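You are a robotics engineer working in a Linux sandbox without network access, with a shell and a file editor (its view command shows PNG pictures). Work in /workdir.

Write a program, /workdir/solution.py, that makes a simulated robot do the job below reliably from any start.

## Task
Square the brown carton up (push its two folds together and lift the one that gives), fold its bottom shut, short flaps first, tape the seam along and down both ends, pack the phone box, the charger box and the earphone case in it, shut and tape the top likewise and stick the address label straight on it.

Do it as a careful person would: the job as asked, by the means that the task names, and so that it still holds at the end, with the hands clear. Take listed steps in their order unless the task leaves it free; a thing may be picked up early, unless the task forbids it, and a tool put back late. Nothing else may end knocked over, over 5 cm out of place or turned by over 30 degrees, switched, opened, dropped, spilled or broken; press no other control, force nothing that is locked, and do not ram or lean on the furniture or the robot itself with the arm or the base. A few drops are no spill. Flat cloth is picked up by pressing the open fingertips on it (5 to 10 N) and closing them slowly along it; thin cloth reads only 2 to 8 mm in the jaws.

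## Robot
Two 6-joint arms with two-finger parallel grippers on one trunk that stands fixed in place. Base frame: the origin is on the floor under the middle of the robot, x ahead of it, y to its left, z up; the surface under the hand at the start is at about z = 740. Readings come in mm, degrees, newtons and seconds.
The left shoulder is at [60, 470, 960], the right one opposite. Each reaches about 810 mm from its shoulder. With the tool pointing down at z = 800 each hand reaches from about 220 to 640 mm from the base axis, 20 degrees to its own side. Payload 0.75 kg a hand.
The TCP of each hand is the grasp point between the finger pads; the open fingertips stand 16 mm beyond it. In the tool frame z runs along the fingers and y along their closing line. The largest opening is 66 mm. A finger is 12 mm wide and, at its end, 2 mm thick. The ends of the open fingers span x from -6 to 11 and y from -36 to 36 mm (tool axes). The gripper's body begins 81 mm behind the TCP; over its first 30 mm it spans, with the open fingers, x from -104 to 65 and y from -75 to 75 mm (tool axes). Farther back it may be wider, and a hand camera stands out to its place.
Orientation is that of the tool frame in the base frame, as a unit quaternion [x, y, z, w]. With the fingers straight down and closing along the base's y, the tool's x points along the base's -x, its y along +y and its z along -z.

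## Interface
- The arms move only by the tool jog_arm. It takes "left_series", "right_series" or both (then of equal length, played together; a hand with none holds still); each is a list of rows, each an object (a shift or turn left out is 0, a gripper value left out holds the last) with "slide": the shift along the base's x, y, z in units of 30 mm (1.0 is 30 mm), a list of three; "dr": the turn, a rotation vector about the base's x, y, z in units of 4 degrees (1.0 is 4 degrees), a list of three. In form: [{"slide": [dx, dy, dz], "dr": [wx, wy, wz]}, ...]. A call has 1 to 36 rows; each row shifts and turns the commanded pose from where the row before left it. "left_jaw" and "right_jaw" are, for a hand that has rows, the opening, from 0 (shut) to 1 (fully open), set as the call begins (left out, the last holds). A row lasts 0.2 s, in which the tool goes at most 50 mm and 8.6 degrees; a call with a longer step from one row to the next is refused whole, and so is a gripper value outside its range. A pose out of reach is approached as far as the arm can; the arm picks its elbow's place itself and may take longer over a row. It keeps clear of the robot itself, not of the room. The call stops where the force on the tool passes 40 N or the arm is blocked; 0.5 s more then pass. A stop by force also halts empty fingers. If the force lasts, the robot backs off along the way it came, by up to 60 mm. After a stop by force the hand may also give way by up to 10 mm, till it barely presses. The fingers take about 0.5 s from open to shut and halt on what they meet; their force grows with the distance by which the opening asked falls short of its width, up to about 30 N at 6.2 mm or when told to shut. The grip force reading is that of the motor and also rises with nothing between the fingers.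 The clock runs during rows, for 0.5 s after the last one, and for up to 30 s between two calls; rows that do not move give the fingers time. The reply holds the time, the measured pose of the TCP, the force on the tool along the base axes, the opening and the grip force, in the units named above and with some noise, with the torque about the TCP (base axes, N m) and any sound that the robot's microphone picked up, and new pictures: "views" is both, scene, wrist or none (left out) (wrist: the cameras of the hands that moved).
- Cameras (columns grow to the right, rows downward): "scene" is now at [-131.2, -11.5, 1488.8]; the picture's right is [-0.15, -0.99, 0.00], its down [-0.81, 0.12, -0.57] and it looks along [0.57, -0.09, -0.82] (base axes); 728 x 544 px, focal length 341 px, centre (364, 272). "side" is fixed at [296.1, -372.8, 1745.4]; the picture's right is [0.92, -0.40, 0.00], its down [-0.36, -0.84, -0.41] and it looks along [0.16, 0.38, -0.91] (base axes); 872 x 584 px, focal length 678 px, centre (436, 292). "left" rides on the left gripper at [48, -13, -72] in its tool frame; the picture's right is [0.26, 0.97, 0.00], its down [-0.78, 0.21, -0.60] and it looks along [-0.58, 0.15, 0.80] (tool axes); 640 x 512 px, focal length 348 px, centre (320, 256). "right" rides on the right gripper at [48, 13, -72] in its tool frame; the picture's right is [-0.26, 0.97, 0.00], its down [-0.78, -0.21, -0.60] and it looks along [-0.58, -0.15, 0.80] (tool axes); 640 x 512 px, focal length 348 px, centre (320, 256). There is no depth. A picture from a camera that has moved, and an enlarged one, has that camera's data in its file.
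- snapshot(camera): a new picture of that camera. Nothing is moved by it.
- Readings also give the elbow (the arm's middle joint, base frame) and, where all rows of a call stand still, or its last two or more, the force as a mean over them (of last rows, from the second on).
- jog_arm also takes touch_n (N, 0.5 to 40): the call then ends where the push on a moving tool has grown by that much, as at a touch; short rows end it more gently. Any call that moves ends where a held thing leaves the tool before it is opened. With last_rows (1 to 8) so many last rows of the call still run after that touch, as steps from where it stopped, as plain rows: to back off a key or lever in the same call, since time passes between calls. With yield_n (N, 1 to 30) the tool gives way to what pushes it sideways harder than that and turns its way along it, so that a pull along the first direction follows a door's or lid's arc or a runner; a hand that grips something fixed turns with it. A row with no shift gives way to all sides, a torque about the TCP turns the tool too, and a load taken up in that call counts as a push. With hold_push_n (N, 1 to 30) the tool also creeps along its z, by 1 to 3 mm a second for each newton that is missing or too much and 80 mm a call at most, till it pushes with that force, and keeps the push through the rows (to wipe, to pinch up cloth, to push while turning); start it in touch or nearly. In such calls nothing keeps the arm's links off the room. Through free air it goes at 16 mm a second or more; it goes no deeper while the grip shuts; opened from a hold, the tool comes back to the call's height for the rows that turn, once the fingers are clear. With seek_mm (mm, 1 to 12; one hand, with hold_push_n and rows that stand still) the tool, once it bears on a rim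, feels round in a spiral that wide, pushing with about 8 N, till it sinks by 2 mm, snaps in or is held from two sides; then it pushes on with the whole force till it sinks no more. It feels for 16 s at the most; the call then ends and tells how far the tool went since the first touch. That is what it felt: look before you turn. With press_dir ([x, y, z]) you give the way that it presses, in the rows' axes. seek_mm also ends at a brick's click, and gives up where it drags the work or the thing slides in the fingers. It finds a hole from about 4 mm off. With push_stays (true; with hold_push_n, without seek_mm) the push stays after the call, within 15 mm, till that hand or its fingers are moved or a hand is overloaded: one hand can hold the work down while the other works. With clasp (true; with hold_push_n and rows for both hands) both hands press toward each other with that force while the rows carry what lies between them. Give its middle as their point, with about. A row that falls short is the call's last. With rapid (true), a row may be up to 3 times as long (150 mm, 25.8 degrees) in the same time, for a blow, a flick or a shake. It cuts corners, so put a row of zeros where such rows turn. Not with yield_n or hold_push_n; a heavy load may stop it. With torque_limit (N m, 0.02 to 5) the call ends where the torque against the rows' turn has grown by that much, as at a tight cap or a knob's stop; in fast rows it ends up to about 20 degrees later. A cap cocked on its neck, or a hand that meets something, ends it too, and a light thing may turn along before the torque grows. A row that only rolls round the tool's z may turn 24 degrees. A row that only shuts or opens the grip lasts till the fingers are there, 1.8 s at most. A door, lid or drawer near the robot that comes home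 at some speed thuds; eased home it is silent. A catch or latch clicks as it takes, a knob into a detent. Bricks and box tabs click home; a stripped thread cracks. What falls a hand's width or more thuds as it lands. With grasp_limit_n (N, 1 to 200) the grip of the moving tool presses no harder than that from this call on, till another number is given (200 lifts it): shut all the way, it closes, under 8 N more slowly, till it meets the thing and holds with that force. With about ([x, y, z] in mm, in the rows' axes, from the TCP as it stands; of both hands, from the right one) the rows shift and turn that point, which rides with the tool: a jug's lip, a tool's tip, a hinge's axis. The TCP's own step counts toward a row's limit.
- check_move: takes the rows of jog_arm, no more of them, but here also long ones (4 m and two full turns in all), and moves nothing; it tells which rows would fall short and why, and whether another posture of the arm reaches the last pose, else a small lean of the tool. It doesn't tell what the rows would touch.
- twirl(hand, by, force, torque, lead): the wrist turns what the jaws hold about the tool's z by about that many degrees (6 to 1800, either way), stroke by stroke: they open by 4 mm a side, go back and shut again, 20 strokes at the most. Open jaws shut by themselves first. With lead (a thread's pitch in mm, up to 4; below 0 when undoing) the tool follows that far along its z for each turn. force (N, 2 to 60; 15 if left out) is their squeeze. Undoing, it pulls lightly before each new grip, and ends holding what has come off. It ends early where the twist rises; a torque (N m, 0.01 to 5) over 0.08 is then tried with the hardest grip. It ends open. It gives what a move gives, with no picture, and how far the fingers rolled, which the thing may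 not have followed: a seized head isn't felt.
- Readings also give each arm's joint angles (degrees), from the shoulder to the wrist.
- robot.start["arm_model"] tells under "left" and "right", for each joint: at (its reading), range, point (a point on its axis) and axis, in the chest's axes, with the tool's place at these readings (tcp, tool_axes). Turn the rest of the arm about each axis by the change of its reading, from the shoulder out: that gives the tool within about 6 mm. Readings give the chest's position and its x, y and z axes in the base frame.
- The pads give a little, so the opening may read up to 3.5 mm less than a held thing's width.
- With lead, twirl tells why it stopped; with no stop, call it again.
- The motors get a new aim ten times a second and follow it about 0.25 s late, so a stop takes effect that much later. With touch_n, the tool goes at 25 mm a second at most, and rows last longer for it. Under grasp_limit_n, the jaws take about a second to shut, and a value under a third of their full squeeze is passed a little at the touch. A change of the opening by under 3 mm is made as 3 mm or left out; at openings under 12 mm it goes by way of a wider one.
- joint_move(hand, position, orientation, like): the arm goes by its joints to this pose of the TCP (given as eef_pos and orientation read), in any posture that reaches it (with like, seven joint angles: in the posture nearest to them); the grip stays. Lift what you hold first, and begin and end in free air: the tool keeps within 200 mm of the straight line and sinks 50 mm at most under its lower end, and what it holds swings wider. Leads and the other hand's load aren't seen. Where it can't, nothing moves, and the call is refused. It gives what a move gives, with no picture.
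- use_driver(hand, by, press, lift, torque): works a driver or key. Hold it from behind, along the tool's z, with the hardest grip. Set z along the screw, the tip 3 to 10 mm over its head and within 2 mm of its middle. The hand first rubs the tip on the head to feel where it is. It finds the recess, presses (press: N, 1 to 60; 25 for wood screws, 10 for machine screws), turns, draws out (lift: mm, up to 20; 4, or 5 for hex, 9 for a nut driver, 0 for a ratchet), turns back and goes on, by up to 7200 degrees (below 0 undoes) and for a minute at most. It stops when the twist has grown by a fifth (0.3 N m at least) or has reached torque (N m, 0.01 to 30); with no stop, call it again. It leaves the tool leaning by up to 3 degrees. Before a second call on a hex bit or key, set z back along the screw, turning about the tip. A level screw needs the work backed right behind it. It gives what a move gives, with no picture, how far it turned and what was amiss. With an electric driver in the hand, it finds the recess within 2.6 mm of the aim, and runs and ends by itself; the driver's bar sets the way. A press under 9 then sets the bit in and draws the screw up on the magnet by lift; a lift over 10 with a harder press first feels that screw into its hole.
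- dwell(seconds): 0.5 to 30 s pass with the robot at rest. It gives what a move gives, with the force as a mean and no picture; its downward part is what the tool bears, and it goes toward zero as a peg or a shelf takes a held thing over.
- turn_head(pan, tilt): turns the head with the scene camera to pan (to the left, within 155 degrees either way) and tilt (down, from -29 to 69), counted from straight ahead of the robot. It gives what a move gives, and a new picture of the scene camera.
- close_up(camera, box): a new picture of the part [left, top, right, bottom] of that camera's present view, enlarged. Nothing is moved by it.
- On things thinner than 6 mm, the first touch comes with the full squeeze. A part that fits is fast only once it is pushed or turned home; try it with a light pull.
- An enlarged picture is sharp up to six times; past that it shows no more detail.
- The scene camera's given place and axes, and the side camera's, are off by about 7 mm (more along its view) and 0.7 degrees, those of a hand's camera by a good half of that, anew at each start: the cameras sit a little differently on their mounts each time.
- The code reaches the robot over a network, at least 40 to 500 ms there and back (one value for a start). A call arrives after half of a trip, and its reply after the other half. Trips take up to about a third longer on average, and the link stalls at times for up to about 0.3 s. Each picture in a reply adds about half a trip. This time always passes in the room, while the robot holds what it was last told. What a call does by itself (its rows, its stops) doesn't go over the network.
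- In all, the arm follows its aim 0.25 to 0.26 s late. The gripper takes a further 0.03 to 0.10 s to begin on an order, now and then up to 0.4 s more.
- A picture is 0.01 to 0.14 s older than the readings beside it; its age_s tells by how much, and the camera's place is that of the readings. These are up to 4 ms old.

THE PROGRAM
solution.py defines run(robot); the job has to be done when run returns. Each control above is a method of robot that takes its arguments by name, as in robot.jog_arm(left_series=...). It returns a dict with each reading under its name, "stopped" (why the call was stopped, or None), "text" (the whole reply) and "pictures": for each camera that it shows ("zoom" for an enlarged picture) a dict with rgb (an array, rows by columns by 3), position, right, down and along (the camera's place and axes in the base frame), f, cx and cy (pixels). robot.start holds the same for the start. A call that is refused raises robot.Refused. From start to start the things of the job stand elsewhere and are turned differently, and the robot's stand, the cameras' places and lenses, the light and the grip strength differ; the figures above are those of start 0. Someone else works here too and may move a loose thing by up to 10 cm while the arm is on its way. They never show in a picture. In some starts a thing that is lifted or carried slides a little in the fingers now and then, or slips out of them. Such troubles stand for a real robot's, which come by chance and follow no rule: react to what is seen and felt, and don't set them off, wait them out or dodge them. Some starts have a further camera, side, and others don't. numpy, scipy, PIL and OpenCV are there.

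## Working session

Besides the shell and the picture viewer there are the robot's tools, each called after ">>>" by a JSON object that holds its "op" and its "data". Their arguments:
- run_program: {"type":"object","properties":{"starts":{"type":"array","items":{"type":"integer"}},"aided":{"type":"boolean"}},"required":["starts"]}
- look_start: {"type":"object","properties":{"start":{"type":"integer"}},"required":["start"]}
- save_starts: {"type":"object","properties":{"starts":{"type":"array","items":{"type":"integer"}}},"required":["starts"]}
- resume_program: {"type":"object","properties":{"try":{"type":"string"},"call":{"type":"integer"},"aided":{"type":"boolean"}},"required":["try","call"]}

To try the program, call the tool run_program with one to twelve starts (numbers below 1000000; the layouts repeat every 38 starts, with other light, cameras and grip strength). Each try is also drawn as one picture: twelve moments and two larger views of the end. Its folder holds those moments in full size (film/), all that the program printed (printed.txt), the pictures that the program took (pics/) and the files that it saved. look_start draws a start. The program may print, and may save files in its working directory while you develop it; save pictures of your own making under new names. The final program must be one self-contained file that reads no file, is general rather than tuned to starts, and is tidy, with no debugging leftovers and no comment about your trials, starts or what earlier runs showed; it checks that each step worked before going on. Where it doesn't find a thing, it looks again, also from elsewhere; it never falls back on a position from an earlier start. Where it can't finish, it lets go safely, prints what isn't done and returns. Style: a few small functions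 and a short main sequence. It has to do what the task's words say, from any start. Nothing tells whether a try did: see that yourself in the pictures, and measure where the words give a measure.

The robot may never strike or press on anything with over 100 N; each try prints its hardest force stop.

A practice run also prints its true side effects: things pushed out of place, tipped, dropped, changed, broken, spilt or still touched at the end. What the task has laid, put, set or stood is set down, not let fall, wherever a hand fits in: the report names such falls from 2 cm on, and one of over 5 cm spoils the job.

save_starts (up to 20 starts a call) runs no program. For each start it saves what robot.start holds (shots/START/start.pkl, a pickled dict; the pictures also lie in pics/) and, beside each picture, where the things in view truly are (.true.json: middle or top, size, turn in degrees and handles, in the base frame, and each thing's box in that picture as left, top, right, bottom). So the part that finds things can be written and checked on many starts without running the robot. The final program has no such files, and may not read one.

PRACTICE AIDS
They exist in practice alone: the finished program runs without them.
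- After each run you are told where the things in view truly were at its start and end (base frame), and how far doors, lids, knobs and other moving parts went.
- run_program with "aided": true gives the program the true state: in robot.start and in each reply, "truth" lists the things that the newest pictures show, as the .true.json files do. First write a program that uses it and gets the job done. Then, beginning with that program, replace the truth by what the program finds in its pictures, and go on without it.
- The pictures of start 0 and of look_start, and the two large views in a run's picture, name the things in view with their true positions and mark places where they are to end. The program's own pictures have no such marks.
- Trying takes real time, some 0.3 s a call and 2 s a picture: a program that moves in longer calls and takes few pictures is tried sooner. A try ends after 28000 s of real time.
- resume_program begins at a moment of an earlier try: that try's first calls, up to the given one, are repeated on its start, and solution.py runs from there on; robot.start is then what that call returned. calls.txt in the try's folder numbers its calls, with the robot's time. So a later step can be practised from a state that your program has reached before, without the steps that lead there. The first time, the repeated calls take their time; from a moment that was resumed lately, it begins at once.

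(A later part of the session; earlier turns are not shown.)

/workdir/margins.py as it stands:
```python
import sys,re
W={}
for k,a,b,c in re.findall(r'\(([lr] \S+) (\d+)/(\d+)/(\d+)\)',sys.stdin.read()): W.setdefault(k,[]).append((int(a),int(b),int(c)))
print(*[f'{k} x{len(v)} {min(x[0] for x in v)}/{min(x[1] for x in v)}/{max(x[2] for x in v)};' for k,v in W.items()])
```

```bash
cd /workdir && cat x/fake.py
```

```text
W={}
def stub(f): G[f.__name__[1:]]=f
@stub
def _calibrate(b):
    if 'FUZZ' in os.environ:
        for a in b.arms: a.set_offsets(W['rng'].uniform(-1,1,6)*(2,1,1,5,5,5))
@stub
def _survey(b): b.retire(); b.scene=W['scene']
@stub
def _find(b,k,near=None):
    if k in W: b.scene.note(k,(*W[k].centre[:2],yaw_of(W[k].along)+90*(W[k].size[0]<W[k].size[1])))
@stub
def _find_fallen_gun(b): b.retire(); return b.scene.gun
@hook
def _slide_gun(old,b,gs): g=b.scene.gun; r=old(b,gs); warn.setdefault('slide',np.round([*(b.scene.gun.p-g.p)[:2],norm(turn_between(g.R,b.scene.gun.R))])); return r
@stub
def _confirm(*a): return True
@hook
def _put_down(old,b,grip): W[next(k for k in STOWAGE if SIZES[k][2]==grip.good.size[2] and max(SIZES[k])==max(grip.good.size))]=grip.good; old(b,grip)
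@hook
def _drag_paths(old,arm,stops): W['flat']=stops[-1]; return old(arm,stops)
@stub
def _find_flat(b):
    if 'flat' in W: b.scene.note_tube(*(W['flat'][0]-75*W['flat'][1])[:2],yaw_of(W['flat'][1]),2)
@stub
def _find_tube(b): t=b.scene.tube._replace(opening=92); b.scene.note_tube(*roof_of(t)[:2],yaw_of(t.along),92)
@stub
def _lies_in_carton(b,k): list(views_of(b,b.scene.box.top-40*Z,180)); return True
@stub
def _find_box(b,box,*a,**k):
    if 'FUZZ' in os.environ and (a or k) and not b.left.busy and not b.right.busy:
        u=W['rng'].uniform(-1,1,3); box=box._replace(top=box.top+vec(u[0],u[1],0)*9,along=turn(Z,6*u[2])@box.along)
    b.scene.note_box(box); return box
@stub
def _sight_gun(b):
    if W.get('work') is not b.right.work: b.right.hold(slipped(b.right.pose,vec(0,float(os.environ.get('DROOP',0)),0,0,0,0)),5,GUN_BALLS); W['work']=b.right.work
@hook
def _Stroke(old,*a):
    s=old(*a); go=s.go
    s.place=lambda: (lambda p:p+X*20*(-2<p[2]<10 and p[0]<0)-Z*10*(p[0]>118))((s.rig.right.pose.p-s.origin)@s.axes)
    s.go=lambda *st:(go(*st),['rip'])[1]
    return s
@stub
def _tape_marks(v,p,a): return np.ones(len(p))
@stub
def _label_on(b,box): return True
G['pr']=lambda *a:None
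for k,v in STEPS.items():
    if getattr(v,'__name__','') in G: STEPS[k]=G[v.__name__]
@hook
def _clear_the_way(old,b,z):
    old(b,z); c=Clearing(b,z); u=c.untidiness(b.scene.goods)
    if u: warn['untidy']=[(k[:4],'zone' if gap(g,c.in_use)<-2 else 'pack') for k,g in b.scene.goods.items() if gap(g,c.in_use)<-2 or not c.packable(k,b.scene.goods)]
```

```bash
cd /workdir && cat src/goods.py
```

```text
# ---------------------------------------------------------------- goods

FLOOR, OVER_FLAPS, GOOD_WEIGHT = TABLE + 7, TABLE + 220, 1.0
# Where each good goes in the carton: how far along the seam, how far beyond it, and at what height it comes to rest.
STOWAGE = {'phone box': (-26, 34, FLOOR), 'charger box': (-18, -37, FLOOR), 'earphone case': (-5, 30, FLOOR + 34)}
HUES = {'phone box': 0.045, 'charger box': 0.145, 'earphone case': 0.09}     # by how much each stands out from the card at least
# A hand with its fingers either side of a good, tipped by lean toward the good's length and by slant about it.
Grip = namedtuple('Grip', 'arm good lean slant', defaults=(0,))


def gap(thing, others):
    """The least room on the table between a thing, which may be at many places, and others."""
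    rooms = []
    for other in others:
        axes = np.array([way for along in (thing.along, other.along) for way in (along, cross(Z, along))])
        extents = np.abs(axes @ axes.T) @ vec(*thing.size[:2], *other.size[:2]) / 2
        rooms.append((np.abs((thing.centre - other.centre) @ axes.T) - extents).max(-1))
    return np.min(rooms, axis=0)


def aspects(good):
    """A good as it lies for a hand that comes from either end, or from either side if the jaws span its length."""
    length, width, height = good.size
    turned = Thing(good.centre, cross(Z, good.along), (width, length, height))
    return [aspect._replace(along=aspect.along * way) for aspect in [good, turned][:1 + (length < 60)] for way in (1, -1)]


def pose_for(grip):
    good, lean = grip.good, grip.lean
    height = max(6 + lean / 8 + abs(grip.slant) / 2, good.size[2] - 18)
    return Pose(at_height(good.centre, TABLE + height), turn(good.along, grip.slant) @ leaning(good.along, lean, x=good.along))


def usable(grip, others):
    low = pose_for(grip)
    poses, opening = (low, shifted(low, 50 * Z)), min(66, grip.good.size[1] + 16)
    return all(map(grip.arm.reaches, poses)) and all(grip.arm.clearance(pose, others, opening) > 3 for pose in poses)


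def grips_on(rig, good, others, leans=(20, 28, 10, 38, 45), slants=(0, 10, -10, 16, -16)):
    """The ways to grip a good where it lies, the handiest first, except those that have missed."""
    options = (Grip(arm, aspect, lean, slant) for slant in slants if good.size[1] < 55 or not slant
               for lean in leans for aspect in aspects(good) for arm in rig.arms if aspect.along @ arm.homeward(good.centre) > -0.4)
    return (grip for grip in options if usable(grip, others) and not any(row_count(pose_for(grip), miss, 8, 6) == 1 for miss in rig.scene.misses))


def as_seen(grip, good):
    """The same grip on a good that lies a little otherwise."""
    return grip._replace(good=max(aspects(good), key=lambda aspect: aspect.along @ grip.good.along))


def take(rig, name, grip):
    """Grips a good and gives the grip it is held with; None if that did not work out."""
    arm = grip.arm
    rig.retire(rig.arms[arm is rig.left])
    rig.swing({arm: arm.raised(shifted(pose_for(grip), 45 * grip.good.along), 100)}, jaws={arm: grip.good.size[1] + 16})
    for height in (50, 25):
        if not confirm(rig, arm, name, *rig.scene.goods[name][:2]):
            break
        grip = as_seen(grip, rig.scene.goods[name])
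        rig.reach({arm: shifted(pose_for(grip), height * Z)}, speed=15, jaws={arm: grip.good.size[1] + 16})
    else:
        pose = pose_for(grip)
        del rig.scene.goods[name]
        rig.move({arm: shifted(pose, 7 * Z)}, speed=6)
        if arm.lag()[2] > -7:
            rig.move({arm: pose}, speed=6)
            rig.grip(arm, 0, grasp_limit_n=18)
            if abs(arm.width + 1.5 - grip.good.size[1]) < 6:
                arm.hold(arm.pose, GOOD_WEIGHT, [(pose.R.T @ grip.good.along * way * grip.good.size[0] / 3, 25) for way in (-1, 1)])
                return grip
            rig.grip(arm, 66, grasp_limit_n=200)
        rig.scene.misses.append(pose)
    rig.move({arm: arm.raised(arm.target, 70)})
    return None


def put_down(rig, grip):
    arm, pose = grip.arm, pose_for(grip)
    rig.move({arm: arm.raised(arm.target, 50)})
    rig.swing({arm: arm.raised(pose, 100)})
    rig.reach({arm: shifted(pose, 25 * Z)})
    rig.move({arm: shifted(pose, -2 * Z)}, speed=8)
    arm.release()
    rig.grip(arm, grip.good.size[1] + 14, grasp_limit_n=200)
    rig.move({arm: [shifted(pose, 50 * Z), arm.raised(pose, 120)]})


def lies_in_carton(rig, name):
    """Looks into the open carton for the hue of a good."""
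    def stands_out(view):
        places, contrast = contrasts(view, kind._replace(tint=kind.tint - np.mean(kind.tint)), box.top, (110, 110))
        inside = np.all(np.abs((places - box.top[:2]) @ np.c_[box.along, cross(Z, box.along)][:2]) < (85, 52), axis=-1); inlook(rig,name,view,contrast[inside].max())
        return contrast[inside].max()

    box, kind = rig.scene.box, KINDS[name]
    return any(stands_out(views[-1]) > HUES[name] for views in views_of(rig, box.top - 40 * Z, 180))


def stow(rig, name, grip):
    """Lowers the held good into the carton, with the hand slanted so that it fits between the flaps."""
    def pose(part, height):
        slant = -0.43 * aside * part
        p = at_height(box.top, height + source.p[2] - TABLE + width / 2 * abs(sin(slant)))
        return Pose(p + t * ramp(part, 0.3, -15, 1, along) + cross(t, Z) * aside * part, turn(t, slant) @ leaning(t, 28, x=t))

    arm, source, width = grip.arm, pose_for(grip), grip.good.size[1]
    rig.move({arm: arm.raised(source, OVER_FLAPS - source.p[2])})
    box = find_box(rig, rig.scene.box)
    t, (along, aside, floor) = box.along, STOWAGE[name]
    inside = [pose(0.3, box.top[2] + 20), pose(0.5, box.top[2] - 16), pose(1, max(floor + 10, FLOOR + 46)), pose(1, floor - 2)]
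    above = arm.raised(inside[0], OVER_FLAPS - inside[0].p[2])
    rig.swing({arm: above})
    rig.reach({arm: inside[0]}, speed=15); psee(rig,'0',name,box,arm)
    rig.move({arm: inside[1:]}, speed=8); psee(rig,'in',name,box,arm)
    arm.release()
    rig.grip(arm, width + 8, grasp_limit_n=200)
    rig.move({arm: inside[-2::-1] + [above]}, speed=12); psee(rig,'out',name,box,arm)


def with_spread_flaps(centre, along):
    return Thing(at_height(centre, TABLE), along, (LONG + 10, SHORT + 80, WALL + FLAP + 4))


def zones_in_use(scene):
    """Where the carton and the hands will be before the goods are packed."""
    flat, goal = scene.carton, flat_goal(scene)
    sweep = [Thing(flat.centre + (goal - flat.centre) * s, turn(Z, wrap(90 - yaw_of(flat.along)) * s) @ flat.along, flat.size)
             for s in np.linspace(0.2, 1, 5)]
    return sweep + [Thing(goal, Y, (400, 260)), Thing(goal + 215 * Y, Y, (90, 50)), Thing(work_spot(scene) + 15 * SEAM, SEAM, (290, 190))]


class Clearing:
    """Plans how to shift the goods out of the zones in use, to places from which they can be packed."""

    def __init__(self, rig, in_use):
        self.rig, self.scene = rig, (scene := rig.scene)
        self.in_use, self.box = in_use, scene.carton if scene.box else with_spread_flaps(packing_spot(scene), SEAM)
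        self.spots = np.array([(x, y, TABLE) for x in scene.edge + np.arange(30, 350, 10) for y in np.arange(-400, scene.mat, 10)
                               if norm((x, -abs(y)) - SHOULDER[:2]) < 610])
        self.bounds = [Thing(vec(scene.edge - 500, 0, TABLE), X, (1000, 4000)), Thing(vec(0, scene.mat + 520, TABLE), X, (4000, 1000)),
                       block_round(scene.gun, 40), scene.placard._replace(centre=scene.placard.centre - 15 * X)]

    def packable(self, name, goods, leans=(28, 20, 38)):
        later = [good for other, good in goods.items() if list(STOWAGE).index(other) > list(STOWAGE).index(name)]
        return any(grips_on(self.rig, goods[name], later + self.scene.feeder + [self.box], leans, (0,)))

    def untidiness(self, goods):
        return sum(2 if gap(good, self.in_use) < -2 else not self.packable(name, goods) for name, good in goods.items())

    def shifts(self, name, goods):
        """Grips to take a good with and to put it down with: at the nearest free place, the foremost and the hindmost."""
        good, others = goods[name], [goods[other] for other in goods if other != name] + self.scene.feeder
        sources = list(islice(grips_on(self.rig, good, others + [self.scene.carton]), 8))
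        places = []
        for along in (good.along, X, Y, level(45), level(135)):
            anywhere = Thing(self.spots, along, good.size)
            free = (gap(anywhere, self.in_use + self.bounds + [self.scene.carton]) > 7) & (gap(anywhere, others) > 15)
            places += [Thing(spot, along, good.size) for spot in self.spots[free]]
        for order in (lambda p: norm(p - good.centre), lambda p: p[0] - p[1] / 4, lambda p: -p[0] - p[1]):
            options = ((source, Grip(source.arm, aspect, source.lean), place)
                       for place in sorted(places if sources else [], key=lambda place: order(place.centre))
                       if self.packable(name, {**goods, name: place}, (28, 20))
                       for source in sources for aspect in aspects(place) if aspect.size == source.good.size)
            yield from islice((option for option in options if usable(option[1], others + [self.scene.carton])), 1)

    def plan(self):
        """The fewest shifts, as (name, grip to take, grip to put down), that leave the goods as tidy as can be."""
        trials = [([], self.scene.goods)]
        best, least = [], math.inf
        for moves, goods in trials:
            untidiness = self.untidiness(goods)
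            if untidiness < least:
                best, least = moves, untidiness
            if not least:
                break
            for name in [name for name in goods if all(name != move[0] for move in moves)]:
                trials += [(moves + [(name, source, goal)], {**goods, name: place}) for source, goal, place in self.shifts(name, goods)]
        return best


def fetch(rig, name, grip, deliver):
    """Picks a good up and delivers it; after trouble it is set down where it was. Gives the place where to look for it."""
    arm = grip.arm
    try:
        if grip := take(rig, name, grip):
            rig.move({arm: shifted(arm.target, 50 * Z)}, speed=15)
            deliver(grip)
    except Dropped:
        rig.move({arm: arm.raised(arm.target, max(0, OVER_FLAPS - arm.target.p[2]))}, jaws={arm: 50}, grasp_limit_n=200)
    except Trouble:
        if arm.load:
            rig.move({arm: arm.raised(arm.target, 80)})
            put_down(rig, grip)
        raise
    return arm.pose.p


def clear_the_way(rig, in_use):
    for _ in range(8):
        moves = Clearing(rig, in_use).plan()
        if not moves:
            break
        name, source, goal = moves[0]
        place = fetch(rig, name, source, lambda grip: put_down(rig, goal))
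        if name not in rig.scene.goods:
            find(rig, name, place)


def pack_good(rig, name):
    scene, place = rig.scene, None
    for _ in range(7):
        if name not in scene.goods:
            if lies_in_carton(rig, name):
                return
            find(rig, name, place)
        spread_long_flaps(rig)
        others = [good for other, good in scene.goods.items() if other != name] + scene.feeder + [scene.carton]
        if grip := next(grips_on(rig, scene.goods[name], others, (28, 20, 38, 24, 33)), None):
            place = fetch(rig, name, grip, lambda grip: stow(rig, name, grip))
            find_box(rig, scene.box)
        else:
            clear_the_way(rig, [scene.carton])
    raise Trouble(f'the {name} cannot be picked up')
```

```bash
cd /workdir && cat dry.py && cat dryall.sh && cat x/util.py | head -60
```

```text
#!/usr/bin/env python3
"""kinematic dry run of solution.py (ideal arms, ideal perception): dry.py [layouts]"""
import sys,io,contextlib,pickle,os,traceback
os.chdir('/workdir'); sys.path.insert(0,'.'); from tab import truth
G={'__name__':'sol','DRY':True}; exec(compile(open('solution.py').read(),'solution.py','exec'),G); globals().update({k:v for k,v in G.items() if k[0]!='_'})
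exec(open('x/fake.py').read())
play=Rig.play; warn={}
def fake(s,tracks,jaws=None,**k):
    for arm,t in tracks.items():
        Q=np.array([q for q,f in t])
        if Q[:,4].min()<11 or Q[:,2].min()<44 or abs(Q[:,[3,5]]).max()>163:
            f=sys._getframe()
            while f.f_code.co_name in('fake','play','move','swing','reach','grip','settle','feel','retire','go','roll','leave'): f=f.f_back
            warn.setdefault(f'{arm.name[0]} {f.f_code.co_name}',f'{Q[:,2].min():.0f}/{Q[:,4].min():.0f}/{abs(Q[:,[3,5]]).max():.0f}')
    if s.right in tracks and s.scene.gun_home or s.scene.gun:
        a=s.right; r=min([a.clearance(a.pose_at(q),[s.scene.wall],a.width) for q,f in tracks.get(a,[])[::2]],default=99)
        if r<4:
            f=sys._getframe()
            while f.f_code.co_name in('fake','play','move','swing','reach','grip','settle','feel','go','roll','leave'): f=f.f_back
            warn.setdefault(f'WALL {f.f_code.co_name}',round(r))
    play(s,tracks,jaws,**k)
    for arm in s.arms: arm.joints=arm.goal
    for arm,w in (jaws or {}).items():
        arm.width=min(w,66); f=sys._getframe()
        while f and f.f_code.co_name not in('take','grip_gun','take_gun','take_label'): f=f.f_back
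        if f and not w: arm.width=f.f_locals.get('width',21 if 'gun' in f.f_code.co_name else 0)
Rig.play=fake
for n in map(int,sys.argv[1:] or [25]):
    d=pickle.load(open(f'shots/{n}/start.pkl','rb')); T={k.replace('brown carton ',''):v for k,v in truth(n).items()}; warn.clear()
    if 'back wall' not in T: c=T['brown carton']; T['back wall']={'axis':level(c['yaw']-90),'centre':tv(c['centre'])+150*level(c['yaw'])}
    g=pickle.load(open('tmp/guns.pkl','rb'))[n]; T['blue tape gun']=g
    if 'GUN' in os.environ:
        u=np.random.default_rng(n+int(os.environ['GUN'])).uniform(-1,1,3); T['blue tape gun']={'centre':g['centre']+vec(15*u[0],6*u[1],0),'yaw':g['yaw']+3*u[2]}
    W.clear(); W['scene']=true_scene(T); W['scene'].side=g['side']; W['scene'].back={3:612,6:624,13:632,31:630,33:620,5:660,7:660}.get(n,696); W['rng']=np.random.default_rng([n,int(os.environ.get('FUZZ',0))])
    class Fake:
        class Refused(Exception): pass
        start=d
        def __getattr__(s,n): return lambda **k: dict(stopped=None,text='',pictures=dict(d['pictures'],zoom=d['pictures']['scene']))
    try: run(Fake()); r='ok'
    except Exception as e: r=repr(e)+' '+' < '.join(f'{f.name}:{f.lineno}' for f in traceback.extract_tb(e.__traceback__)[:2:-1] if f.name not in('<lambda>','steps_of'))
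    print('dry',n,r,DEV[0].n,*[f'({k} {v})' for k,v in warn.items()],flush=True)
#!/bin/bash
cd /workdir; (python3 dry.py $(seq 0 2 37) > tmp/d0.txt &  python3 dry.py $(seq 1 2 37) > tmp/d1.txt; wait); cat tmp/d0.txt tmp/d1.txt | grep ^dry | sort -k2 -n | grep -E "${1:-untidy|Trouble|Error|WALL|Dropped}" | sed "s/< attempt.*job:[0-9]*//" | cut -c1-230 | head -12; cat tmp/d0.txt tmp/d1.txt | python3 margins.py; echo done
from scipy.optimize import least_squares
import pickle,base64,traceback,sys,io,time
DEV=[]
def tv(x): return np.array(x,float)
def fmt(x):
    if isinstance(x,(np.ndarray,tuple,list)): return '['+' '.join(fmt(v) for v in x)+']'
    return str(round(x)) if isinstance(x,(float,np.floating)) else str(x)
def pr(*a): print(' '.join(map(fmt,a)))
def true_flat(b):
    w=b.T['back wall']; a=level(yaw_of(w['axis'])-90)
    return at_height(tv(w['centre'])+a*75,TABLE),a
def true_box(b):
    c=b.T['brown carton']; f=tv(c['centre']); t=level(c['yaw']); th=b.T['left wall']['now']
    w=cross(Z,t); s=np.sign((tv(b.T['back wall']['centre'])-f)@w)
    m=f+s*w*76.6*sin(th)+t*75*cos(th)
    if t@(b.scene.box.along if b.scene.box else vec(-.3,1,0))<0: t=-t
    return at_height(m,TABLE),t,cross(Z,t)
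def true_flaps(b):
    c,t,w=true_box(b); end='bottom' if b.T['left bottom flap']['pivot'][2]>b.T['left top flap']['pivot'][2] else 'top'
    F=[b.T[f'{h} {end} flap'] for h in('left','right','front','back') if f'{h} {end} flap' in b.T]
    return [max(F,key=lambda f:unit(at_height(tv(f['pivot'])-c,0))@d)['now'] for d in(t,w,-t,-w)]
def flaps(b,tag='',*a):
    if 'DRY' in globals() or not b.T: return
    c,t,w=true_box(b); pr(' ',b.n,tag,true_flaps(b),'th',b.T['left wall']['now'],(c+b.gauge)[:2],yaw_of(t),*a,*[x for a in b.arms if a.pose.p[2]<1000 for x in(a.name[0],np.c_[t,w,Z].T@a.lag(),norm(b.F(a)))])
TN={'label':'address label','tape gun':'blue tape gun'}
def true_thing(T,k):
    t=T[TN.get(k,k)]; L,W,H=t['size']; return Thing(at_height(t['centre'],TABLE),level(t['yaw']+90*(W>L)),SIZES.get(k))
def true_scene(T):
    class B: pass
    B.T=T; lead=T.get('yellow test lead',{'centre':[325,386]})['centre']; s=Scene(); s.edge,s.mat=max(235,lead[0]-90),lead[1]-121
    s.goods={k:true_thing(T,k) for k in STOWAGE}; s.label=true_thing(T,'label'); s.carton=Thing(*true_flat(B),(370,248,12))
    g=T.get('blue tape gun',{'centre':[470,-500,769],'yaw':0}); G=turn(Z,g['yaw']); s.note_tube(*(s.carton.centre-75*s.carton.along)[:2],yaw_of(s.carton.along),2); s.gun=Pose(tv(g['centre'])+G@vec(141.5,-50.5,0),G)
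    return s
def true_gun(b,G0):
    t=b.T['blue tape gun']; c=tv(t['centre']); h=tv(t['handles'][0])
    def res(w):
        G=Rotation.from_rotvec(w).as_matrix()@G0; hz=math.hypot(G[0,0],G[1,0])
        return np.r_[c+G@vec(-93.8,-16.9,0)-h,2*(math.degrees(math.acos(np.clip(G[2,2],-1,1)))-t['tilt']),2*hz*wrap(yaw_of(G[:,0])-t['yaw']),w*10]
    G=Rotation.from_rotvec(least_squares(res,np.zeros(3)).x).as_matrix()@G0
    return Pose(c+G@vec(141.5,-50.5,0)+b.gauge,G)
def gsee(b,tag,box,end=None):
    if 'DRY' in globals() or not b.T: return
    h=b.right; g=true_gun(b,h.pose.R); c,t,w=true_box(b); B=np.c_[t,w,Z]; c=c+b.gauge; c0=b.dev.setdefault(round(box.top[2]),c)
    pr(' ',b.n,tag,'r',B.T@(g.p-at_height(c,box.top[2]+2)),'al',yaw_of((-g.R[2,0],-g.R[:,0]@t)),'lag',B.T@h.lag(),'box',(B.T@(c-c0))[:2],' '.join(b.dev.pop('news',[])))
def fsee(b,tag):
    if 'DRY' in globals() or not b.T: return
    c=b.T['brown carton']; pr(' ',b.n,tag,tv(c['centre']),c['yaw'],c['tilt'],*[x for a in b.arms for x in (a.name[0],a.lag(),b.F(a),a.width)])
def psee(b,tag,name,box,arm):
    if 'DRY' in globals() or not b.T: return
    g=b.T[name]; c,t,w=true_box(b); B=np.c_[t,-w,Z]
    pr(' ',b.n,tag,name[:5],B.T@(tv(g['centre'])-c+TABLE*Z),'tilt',g['tilt'],'box',(B.T@(c+b.gauge-box.top))[:2],true_flaps(b),'lag',B.T@arm.lag(),arm.width)
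def lsee(b,tag):
    if 'DRY' in globals() or not b.T: return
    t=b.T['address label']; L=b.left; c,a,w=true_box(b); B=np.c_[a,w,Z]
    pr(' ',b.n,tag,B.T@(tv(t['centre'])-c+TABLE*Z),'yaw',wrap(t['yaw']+90-yaw_of(a),180),'tilt',t['tilt'],t['foot_top_z'],'lag',L.lag(),L.width,*b.dev.pop('news',[]))
def hsee(b,tag):
    if 'DRY' in globals() or not b.T: return
    g=b.T['blue tape gun']; h=b.right; pr(' ',b.n,tag,tv(g['centre']),g['yaw'],g['tilt'],tv(g['handles'][0]),'hand',h.pose.p,h.lag(),b.F(h),h.width)
def inlook(b,k,v,c):
    if 'DRY' not in globals(): pr(' ',b.n,'inside',k,v.shot.camera.name,c*1000); keep(b,'in',[v],args=(b.scene.box,))
```

```bash
cd /workdir && cat src/core.py
```

```text
"""Squares a flat carton up, tapes its bottom, packs it, tapes its top and labels it."""
import math
from collections import namedtuple
from contextlib import suppress
from functools import cache, cached_property, lru_cache, partial
from itertools import combinations, islice, product

import cv2
import numpy as np
from scipy.spatial.transform import Rotation

X, Y, Z = np.eye(3)
ZERO = np.zeros(3)
TABLE = 740.0


class Trouble(Exception):
    """A step did not work out."""


class Dropped(Trouble):
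    """What a hand held has slipped out of it."""


# ---------------------------------------------------------------- geometry

# A place, an orientation, and the force that the hand is to exert there.
Pose = namedtuple('Pose', 'p R force', defaults=(ZERO,))
# A block on the table: the middle of its base, the way of its length, and its length, width and height.
Thing = namedtuple('Thing', 'centre along size')


def vec(*values):
    return np.array(values, float)


def norm(v):
    return math.hypot(*v)


def cross(a, b):
    return vec(a[1] * b[2] - a[2] * b[1], a[2] * b[0] - a[0] * b[2], a[0] * b[1] - a[1] * b[0])


def unit(v):
    return np.asarray(v, float) / norm(v)


def sin(degrees):
    return math.sin(math.radians(degrees))


def cos(degrees):
    return math.cos(math.radians(degrees))


def wrap(degrees, period=360):
    return (degrees + period / 2) % period - period / 2


def level(yaw):
    """The horizontal direction with this yaw."""
    return vec(cos(yaw), sin(yaw), 0)


def compass(count):
    """Horizontal directions all round."""
    angles = (np.arange(count) + 0.5) * 2 * math.pi / count
    return np.c_[np.cos(angles), np.sin(angles), 0 * angles]


def yaw_of(v):
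    return math.degrees(math.atan2(v[1], v[0]))


def at_height(p, z):
    return vec(p[0], p[1], z)


def rotation(degrees):
    return cv2.Rodrigues(np.radians(degrees))[0]


def turn(axis, degrees):
    return rotation(unit(axis) * degrees)


def turn_between(a, b):
    """Rotation vector in degrees that takes orientation a to b."""
    return np.degrees(Rotation.from_matrix(b @ a.T).as_rotvec())


def frame(z, x=None, y=None):
    """The orientation with this z axis whose x or y axis is nearest to the one given."""
    z = unit(z)
    x = unit(cross(cross(z, x) if y is None else y, z))
    return np.c_[x, cross(z, x), z]


def blend(a, b, s):
    return Pose(a.p + s * (b.p - a.p), rotation(turn_between(a.R, b.R) * s) @ a.R, a.force + s * (b.force - a.force))


def shifted(pose, shift, force=ZERO):
    return Pose(pose.p + shift, pose.R, force)


def distances(points, thing):
    """How far points are from a thing."""
    local = (points - thing.centre) @ np.c_[thing.along, cross(Z, thing.along), Z]
    beyond = np.c_[np.abs(local[:, :2]) - np.divide(thing.size[:2], 2), local[:, 2] - thing.size[2]]
    return np.linalg.norm(np.maximum(beyond, 0), axis=1) + np.minimum(beyond.max(1), 0)


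# ---------------------------------------------------------------- arms

SHOULDER = vec(60, -470, 960)       # of the right arm; the left one is its mirror image
UPPER_ARM, FOREARM, HAND, ELBOW_SET = 305.9, 300.0, 200.0, 11.31
JOINT_LOW = vec(-173, -102, 28, -176, 4, -176)      # the wrist is never taken through its stretched posture
JOINT_HIGH = vec(173, 68, 176, 176, 124, 176)
STIFFNESS = vec(1.5, 3.8, 3.4, 0.9, 1.8, 0.17) * 1000       # N mm per degree
FRICTION = vec(0.1, 0.62, 0.45, 0.2, 0.26, 0.2)             # degrees by which a moving joint trails
SAG = 7.6                                                   # N of its own weight that the arm does not make up for
FINGERTIPS = Pose(vec(0, 0, 16), np.eye(3))
# The hand as groups of balls (x, y, z in the tool frame, and radius): rail and wrist, camera, bracket; and one shut finger.
HAND_PARTS = [np.array([(x, y, -85, 16) for x in (-7, 7) for y in (-62, -31, 0, 31, 62)] + [(0, 0, -122, 28), (0, 0, -160, 36), (0, 0, -200, 34)]),
              np.array([(54, 0, -82, 22), (25, 0, -95, 14)]), np.array([(-90, -10, -117, 24), (-90, 10, -117, 24), (-45, 0, -112, 24)])]
FINGER_BALLS = np.array([(x * (0.35 * back + 1), 0.34 * back, 16 - back, 3 + back / 25) for back in (2, 20, 40, 64) for x in (-1, 0, 1)])


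class Arm:
    """Kinematics of one arm, and the aims that make its soft joints follow a path and press as asked.

    Poses are those of the working frame: the fingertips, or the part of a held thing that does the work.
    """

    def __init__(self, name):
        self.name = name
        self.side = 1 if name == 'left' else -1
        self.mirror = np.diag([1.0, -self.side, 1.0])
        self.camera = Camera(name, self)
        self.work, self.load, self.cargo = FINGERTIPS, 0.0, []
        self.force = ZERO
        self.offsets = np.zeros(6)      # true joint angles less their readings
        self.way = np.zeros(6)
        self.leads = np.array([-FRICTION, FRICTION])
        self.joints = self.goal = self.aim = self.width = None

    def tcp(self, q):
        upper, fore = 90 - q[1] - ELBOW_SET, 90 - q[1] - q[2]
        wrist = (level(q[0]) * (UPPER_ARM * cos(upper) + FOREARM * cos(fore))
                 + Z * (UPPER_ARM * sin(upper) + FOREARM * sin(fore)))
        T = rotation(Z * q[0]) @ rotation(Y * -fore) @ rotation(X * q[3]) @ rotation(Y * q[4]) @ rotation(X * q[5])
        R = np.c_[-T[:, 2], T[:, 1], T[:, 0]]
        return Pose(self.mirror @ (SHOULDER + wrist + HAND * R[:, 2]), self.mirror @ R @ self.mirror)

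    def pose_at(self, q):
        p, R, _ = self.tcp(q)
        return Pose(p + R @ self.work.p, R @ self.work.R)

    @property
    def pose(self):
        """Where the working frame is."""
        return self.pose_at(self.joints)

    @property
    def target(self):
        """Where the working frame was last sent."""
        return self.pose_at(self.goal)._replace(force=self.force)

    @property
    def busy(self):
        """Whether the hand holds something, or holds it down."""
        return bool(self.load) or self.force.any()

    def hold(self, pose, weight, cargo):
        """Makes the frame of a held thing, which is at this pose, the working frame; cargo is its balls in that frame."""
        p, R, _ = self.tcp(self.joints)
        self.work, self.load, self.cargo = Pose(R.T @ (pose.p - p), R.T @ pose.R), weight, cargo

    def holding_at(self, pose):
        """The working frame's pose when the fingertips are at this one."""
        return Pose(pose.p + pose.R @ (self.work.p - FINGERTIPS.p), pose.R @ self.work.R)

    def release(self):
        self.work, self.load, self.cargo = FINGERTIPS, 0.0, []

    def posture(self, pose):
        """The joint angles that put the working frame at this pose; None if there are none."""
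        R = pose.R @ self.work.R.T
        wrist = self.mirror @ (pose.p - R @ self.work.p - HAND * R[:, 2]) - SHOULDER
        span, out = norm(wrist), norm(wrist[:2])
        if not 60 < span < UPPER_ARM + FOREARM:
            return None
        upper = math.atan2(wrist[2], out) + math.acos((UPPER_ARM ** 2 + span ** 2 - FOREARM ** 2) / (2 * UPPER_ARM * span))
        fore = math.degrees(math.atan2(wrist[2] - UPPER_ARM * math.sin(upper), out - UPPER_ARM * math.cos(upper)))
        q1, q2 = yaw_of(wrist), 90 - math.degrees(upper) - ELBOW_SET
        R = self.mirror @ R @ self.mirror
        T = rotation(Y * fore) @ rotation(Z * -q1) @ np.c_[R[:, 2], R[:, 1], -R[:, 0]]
        q = vec(q1, q2, 90 - fore - q2, yaw_of((-T[2, 0], T[1, 0])), math.degrees(math.acos(np.clip(T[0, 0], -1, 1))),
                yaw_of((T[0, 2], T[0, 1])))
        return q if np.all(q - self.offsets > JOINT_LOW) and np.all(q - self.offsets < JOINT_HIGH) else None

    def solve(self, pose, near=None):
        q = self.posture(pose)
        if q is None or near is not None and np.abs(q - near).max() > 50:
            raise Trouble(f'the {self.name} hand cannot reach {np.round(pose.p)}')
        return q

    def reaches(self, pose):
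        """Whether the arm gets there with its elbow well bent and its wrist off its limits."""
        q = self.posture(pose)
        return q is not None and q[2] > 48 and q[4] > 13 and np.abs(q[[3, 5]]).max() < 162

    def homeward(self, point):
        """The horizontal direction from a point to the shoulder."""
        return unit(at_height(self.mirror @ SHOULDER - point, 0))

    def raised(self, pose, height):
        """A pose this far above another, tipped toward the shoulder if it can't be reached otherwise."""
        axis = cross(Z, self.homeward(pose.p))
        poses = [Pose(pose.p + height * Z, turn(axis, lean) @ pose.R) for lean in range(0, 45, 4)]
        return next(filter(self.reaches, poses), poses[0])

    def hand_balls(self, pose, opening):
        """The groups of balls (middles, radii) that make up the hand at this pose, with its fingers that far apart."""
        fingers = [(FINGER_BALLS + (0, opening / 2, 0, 0)) * (1, side, 1, 1) for side in (-1, 1)]
        return [(pose.p + (part[:, :3] - self.work.p) @ self.work.R @ pose.R.T, part[:, 3]) for part in HAND_PARTS + fingers]

    def clearance(self, pose, things, opening):
        """The least room between things and the hand with what it holds."""
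        cargo = [([pose.p + pose.R @ middle], [radius]) for middle, radius in self.cargo]
        middles, radii = map(np.concatenate, zip(*self.hand_balls(pose, opening), *cargo))
        return min([(distances(middles, thing) - radii).min() for thing in things], default=math.inf)

    def limbs(self):
        """The arm as it stands, in groups of balls whose hulls hold it."""
        q, hand = self.joints, self.hand_balls(self.pose, self.width)
        elbow = self.mirror @ (SHOULDER + UPPER_ARM * (level(q[0]) * sin(q[1] + ELBOW_SET) + Z * cos(q[1] + ELBOW_SET)))
        return [(middles, radii + 3) for middles, radii in hand] + [(np.array([hand[0][0][-1], elbow]), vec(38, 55)),
                                                                   (np.array([elbow, self.mirror @ SHOULDER]), vec(55, 55))]

    def levers(self, q, point):
        """Shift in mm, per radian of each joint, of a point fixed in the tool frame."""
        places = [self.tcp(q + 0.01 * step) for step in np.vstack([np.zeros(6), np.eye(6)])]
        places = np.array([p + R @ point for p, R, _ in places])
        return (places[1:] - places[0]) / math.radians(0.01)

    def lead_to(self, q, force):
        """The aim for the next row: ahead of q by what friction, weight and the wanted force take up."""
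        step = q - self.goal
        self.way = np.clip(self.way + step / 0.08, -1, 1)
        self.goal, self.force = q, force
        torque = self.levers(q, vec(0, 0, -0.7 * HAND))[:, 2] * SAG
        if self.load or force.any():
            torque += self.levers(q, self.work.p) @ force + self.levers(q, self.work.p / 2)[:, 2] * self.load
        return self.tcp(q - self.offsets + (self.leads * [1 - self.way, 1 + self.way]).sum(0) / 2 + torque / STIFFNESS)

    def learn(self):
        """Takes from what the joints are off by, in free air, how far ahead their aims have to be."""
        error = self.goal - self.joints
        self.leads = self.leads + error * np.array([self.way < -0.5, self.way > 0.5])
        self.leads = np.clip(self.leads, -3 * FRICTION - 0.5, 3 * FRICTION + 0.5)
        self.way = np.where(np.abs(error) > 0.1, np.sign(error), self.way)

    def set_offsets(self, offsets):
        self.joints, self.goal = self.joints + offsets - self.offsets, self.goal + offsets - self.offsets
        self.offsets = offsets

    def lag(self):
        """How far the working frame is short of where it was sent."""
        return self.target.p - self.pose.p


def row_count(a, b, mm, degrees):
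    return max(1, math.ceil(max(norm(b.p - a.p) / mm, norm(turn_between(a.R, b.R)) / degrees,
                                norm(b.force - a.force) / 3) - 1e-6))


class Rig:
    """The robot, with moves along poses for one arm or both."""

    def __init__(self, robot):
        self.robot = robot
        self.left, self.right = self.arms = Arm('left'), Arm('right')
        self.head = Camera('scene')
        self.heard = []
        self.scene = Scene()
        self.read(robot.start)
        for arm in self.arms:
            self.restart(arm)
            arm.aim = Pose(arm.aim.p + 8 * Z, frame(-Z, y=Y))

    def read(self, reply):
        for arm in self.arms:
            if arm.name + '_width' in reply:
                arm.joints = np.delete(vec(*reply[arm.name + '_joint angles']), 2) + arm.offsets
                arm.width = reply[arm.name + '_width']
        for line in reply['text'].split('\n'):
            if line.startswith('heard:'):
                self.heard += line[6:].replace(',', ' ').split()
        return reply

    def call(self, control, **arguments):
        try:
            return self.read(getattr(self.robot, control)(**arguments))
        except self.robot.Refused as refusal:
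            raise Trouble(f'{control} was refused: {refusal}')

    @staticmethod
    def restart(arm):
        """After a stop the controller goes on from where the arm is."""
        arm.goal, arm.aim, arm.force = arm.joints, arm.tcp(arm.joints - arm.offsets), ZERO
        arm.way = np.zeros(6)

    def move(self, paths, speed=25, jaws=None, rest=0, **options):
        """Takes the arms along their paths, {arm: pose or poses}, in step; speed is in mm a row."""
        paths = {arm: [path] if isinstance(path, Pose) else list(path) for arm, path in paths.items()}
        here = {arm: arm.target for arm in paths}
        tracks = {arm: [(arm.goal, arm.force)] for arm in paths}
        for i in range(max(map(len, paths.values()))):
            there = {arm: path[min(i, len(path) - 1)] for arm, path in paths.items()}
            rows = max(row_count(here[arm], there[arm], speed, min(6, 2 + speed / 5)) for arm in paths)
            for arm, track in tracks.items():
                for row in range(1, rows + 1):
                    pose = blend(here[arm], there[arm], row / rows)
                    track.append((arm.solve(pose, near=track[-1][0]), pose.force))
            here = there
        self.play({arm: track[1:] + track[-1:] * rest for arm, track in tracks.items()}, jaws, **options)

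    def route(self, arm, pose, opening):
        """Joint angles, a row apart, on the lowest way to a pose that keeps the hand off the obstacles."""
        def room(q):
            return arm.clearance(arm.pose_at(q), obstacles, opening)

        end, obstacles, routes = arm.solve(pose), self.scene.obstacles(), []
        for height in (0, 40, 80, 130, 190):
            try:
                stops = [arm.goal] + [arm.solve(arm.raised(arm.pose_at(q), height)) for q in (arm.goal, end) if height] + [end]
            except Trouble:
                break
            route = [a + (b - a) * s for a, b in zip(stops, stops[1:])
                     for s in np.linspace(0, 1, 2 + int(np.abs((b - a) / vec(4, 4, 4, 7, 7, 8)).max()))[1:]]
            routes.append((min(map(room, route)), route))
            if routes[-1][0] > min(25, room(arm.goal) - 2, room(end) - 2):
                break
        return max(routes, key=lambda route: route[0])[1]

    def swing(self, poses, jaws=None):
        """Takes the arms through free air to their poses, {arm: pose}."""
        routes = {arm: self.route(arm, pose, max(arm.width, (jaws or {}).get(arm, 0))) for arm, pose in poses.items()}
        rows = max(map(len, routes.values()))
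        self.play({arm: [(route[min(row, len(route) - 1)], ZERO) for row in range(rows)] for arm, route in routes.items()}, jaws)

    def play(self, tracks, jaws=None, **options):
        """Sends rows that lead the arms through their tracks of (joint angles, force)."""
        series = {arm: [] for arm in tracks}
        for steps in zip(*tracks.values()):
            aims = {arm: arm.lead_to(*step) for arm, step in zip(tracks, steps)}
            parts = max(row_count(arm.aim, aim, 48, 8.3) for arm, aim in aims.items())
            for arm, aim in aims.items():
                series[arm] += parts * [{'slide': list((aim.p - arm.aim.p) / 30 / parts),
                                         'dr': list(turn_between(arm.aim.R, aim.R) / 4 / parts)}]
                arm.aim = aim
        options.update({arm.name + '_jaw': float(np.clip(mm / 66, 0, 1)) for arm, mm in (jaws or {}).items()})
        for first in range(0, max(map(len, series.values())), 36):
            reply = self.call('jog_arm', **{arm.name + '_series': rows[first:first + 36]
                                            for arm, rows in series.items()}, **options)
            emptied = [arm for arm in self.arms if arm.load and arm.width < 10]
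            if reply['stopped'] or emptied or 'out of reach' in reply['text']:
                for arm in self.arms if reply['stopped'] else tracks:
                    self.restart(arm)
                if emptied or 'left the tool' in (reply['stopped'] or ''):
                    for arm in self.arms:
                        arm.release()
                    raise Dropped('something slipped out of a hand')
                raise Trouble(reply['stopped'] or 'an arm was in its own way or the other one\'s')

    def settle(self, *arms, within=1.5):
        """Corrects what the arms, in free air, are off by."""
        for _ in range(3):
            off = [arm for arm in arms if norm(arm.lag()) > within]
            if not off:
                break
            for arm in off:
                arm.learn()
            self.play({arm: [(arm.goal, arm.force)] for arm in off})

    def reach(self, paths, **options):
        self.move(paths, **options)
        self.settle(*paths)

    def feel(self, ways, most=30):
        """Edges the arms on the way they came, {arm: direction}, until each is held up; tells whether all were."""
        trails = {arm: [arm.pose.p @ way] for arm, way in ways.items()}
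        for _ in range(int(most / 3)):
            self.move({arm: shifted(arm.target, 3 * ways[arm], arm.force) for arm in trails})
            for arm, trail in list(trails.items()):
                trail.append(arm.pose.p @ ways[arm])
                if len(trail) > 2 and trail[-1] - trail[-3] < 2.2:
                    del trails[arm]
            if not trails:
                return True
        return False

    def grip(self, arm, opening, **options):
        """Sets the opening in mm and gives the fingers time."""
        self.play({arm: [(arm.goal, arm.force)] * 4}, {arm: opening}, **options)

    def retire(self, *arms):
        """Takes the hands that are not busy up and aside, out of the head's view of the table."""
        homes = {arm: Pose(vec(280, 520 * arm.side, 1060), frame(-Z, x=-X)) for arm in arms or self.arms if not arm.busy}
        away = {arm: home for arm, home in homes.items() if norm(arm.target.p - home.p) > 5}
        if away:
            self.swing(away)

    def wait(self, seconds):
        parts = math.ceil(seconds / 30)
        for _ in range(parts):
            self.call('dwell', seconds=seconds / parts)


def leaning(toward, lean, x=None, y=None):
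    """Fingers down, with the hand tipped toward this horizontal direction."""
    return frame(-Z * cos(lean) - toward * sin(lean), x=x, y=y)
```

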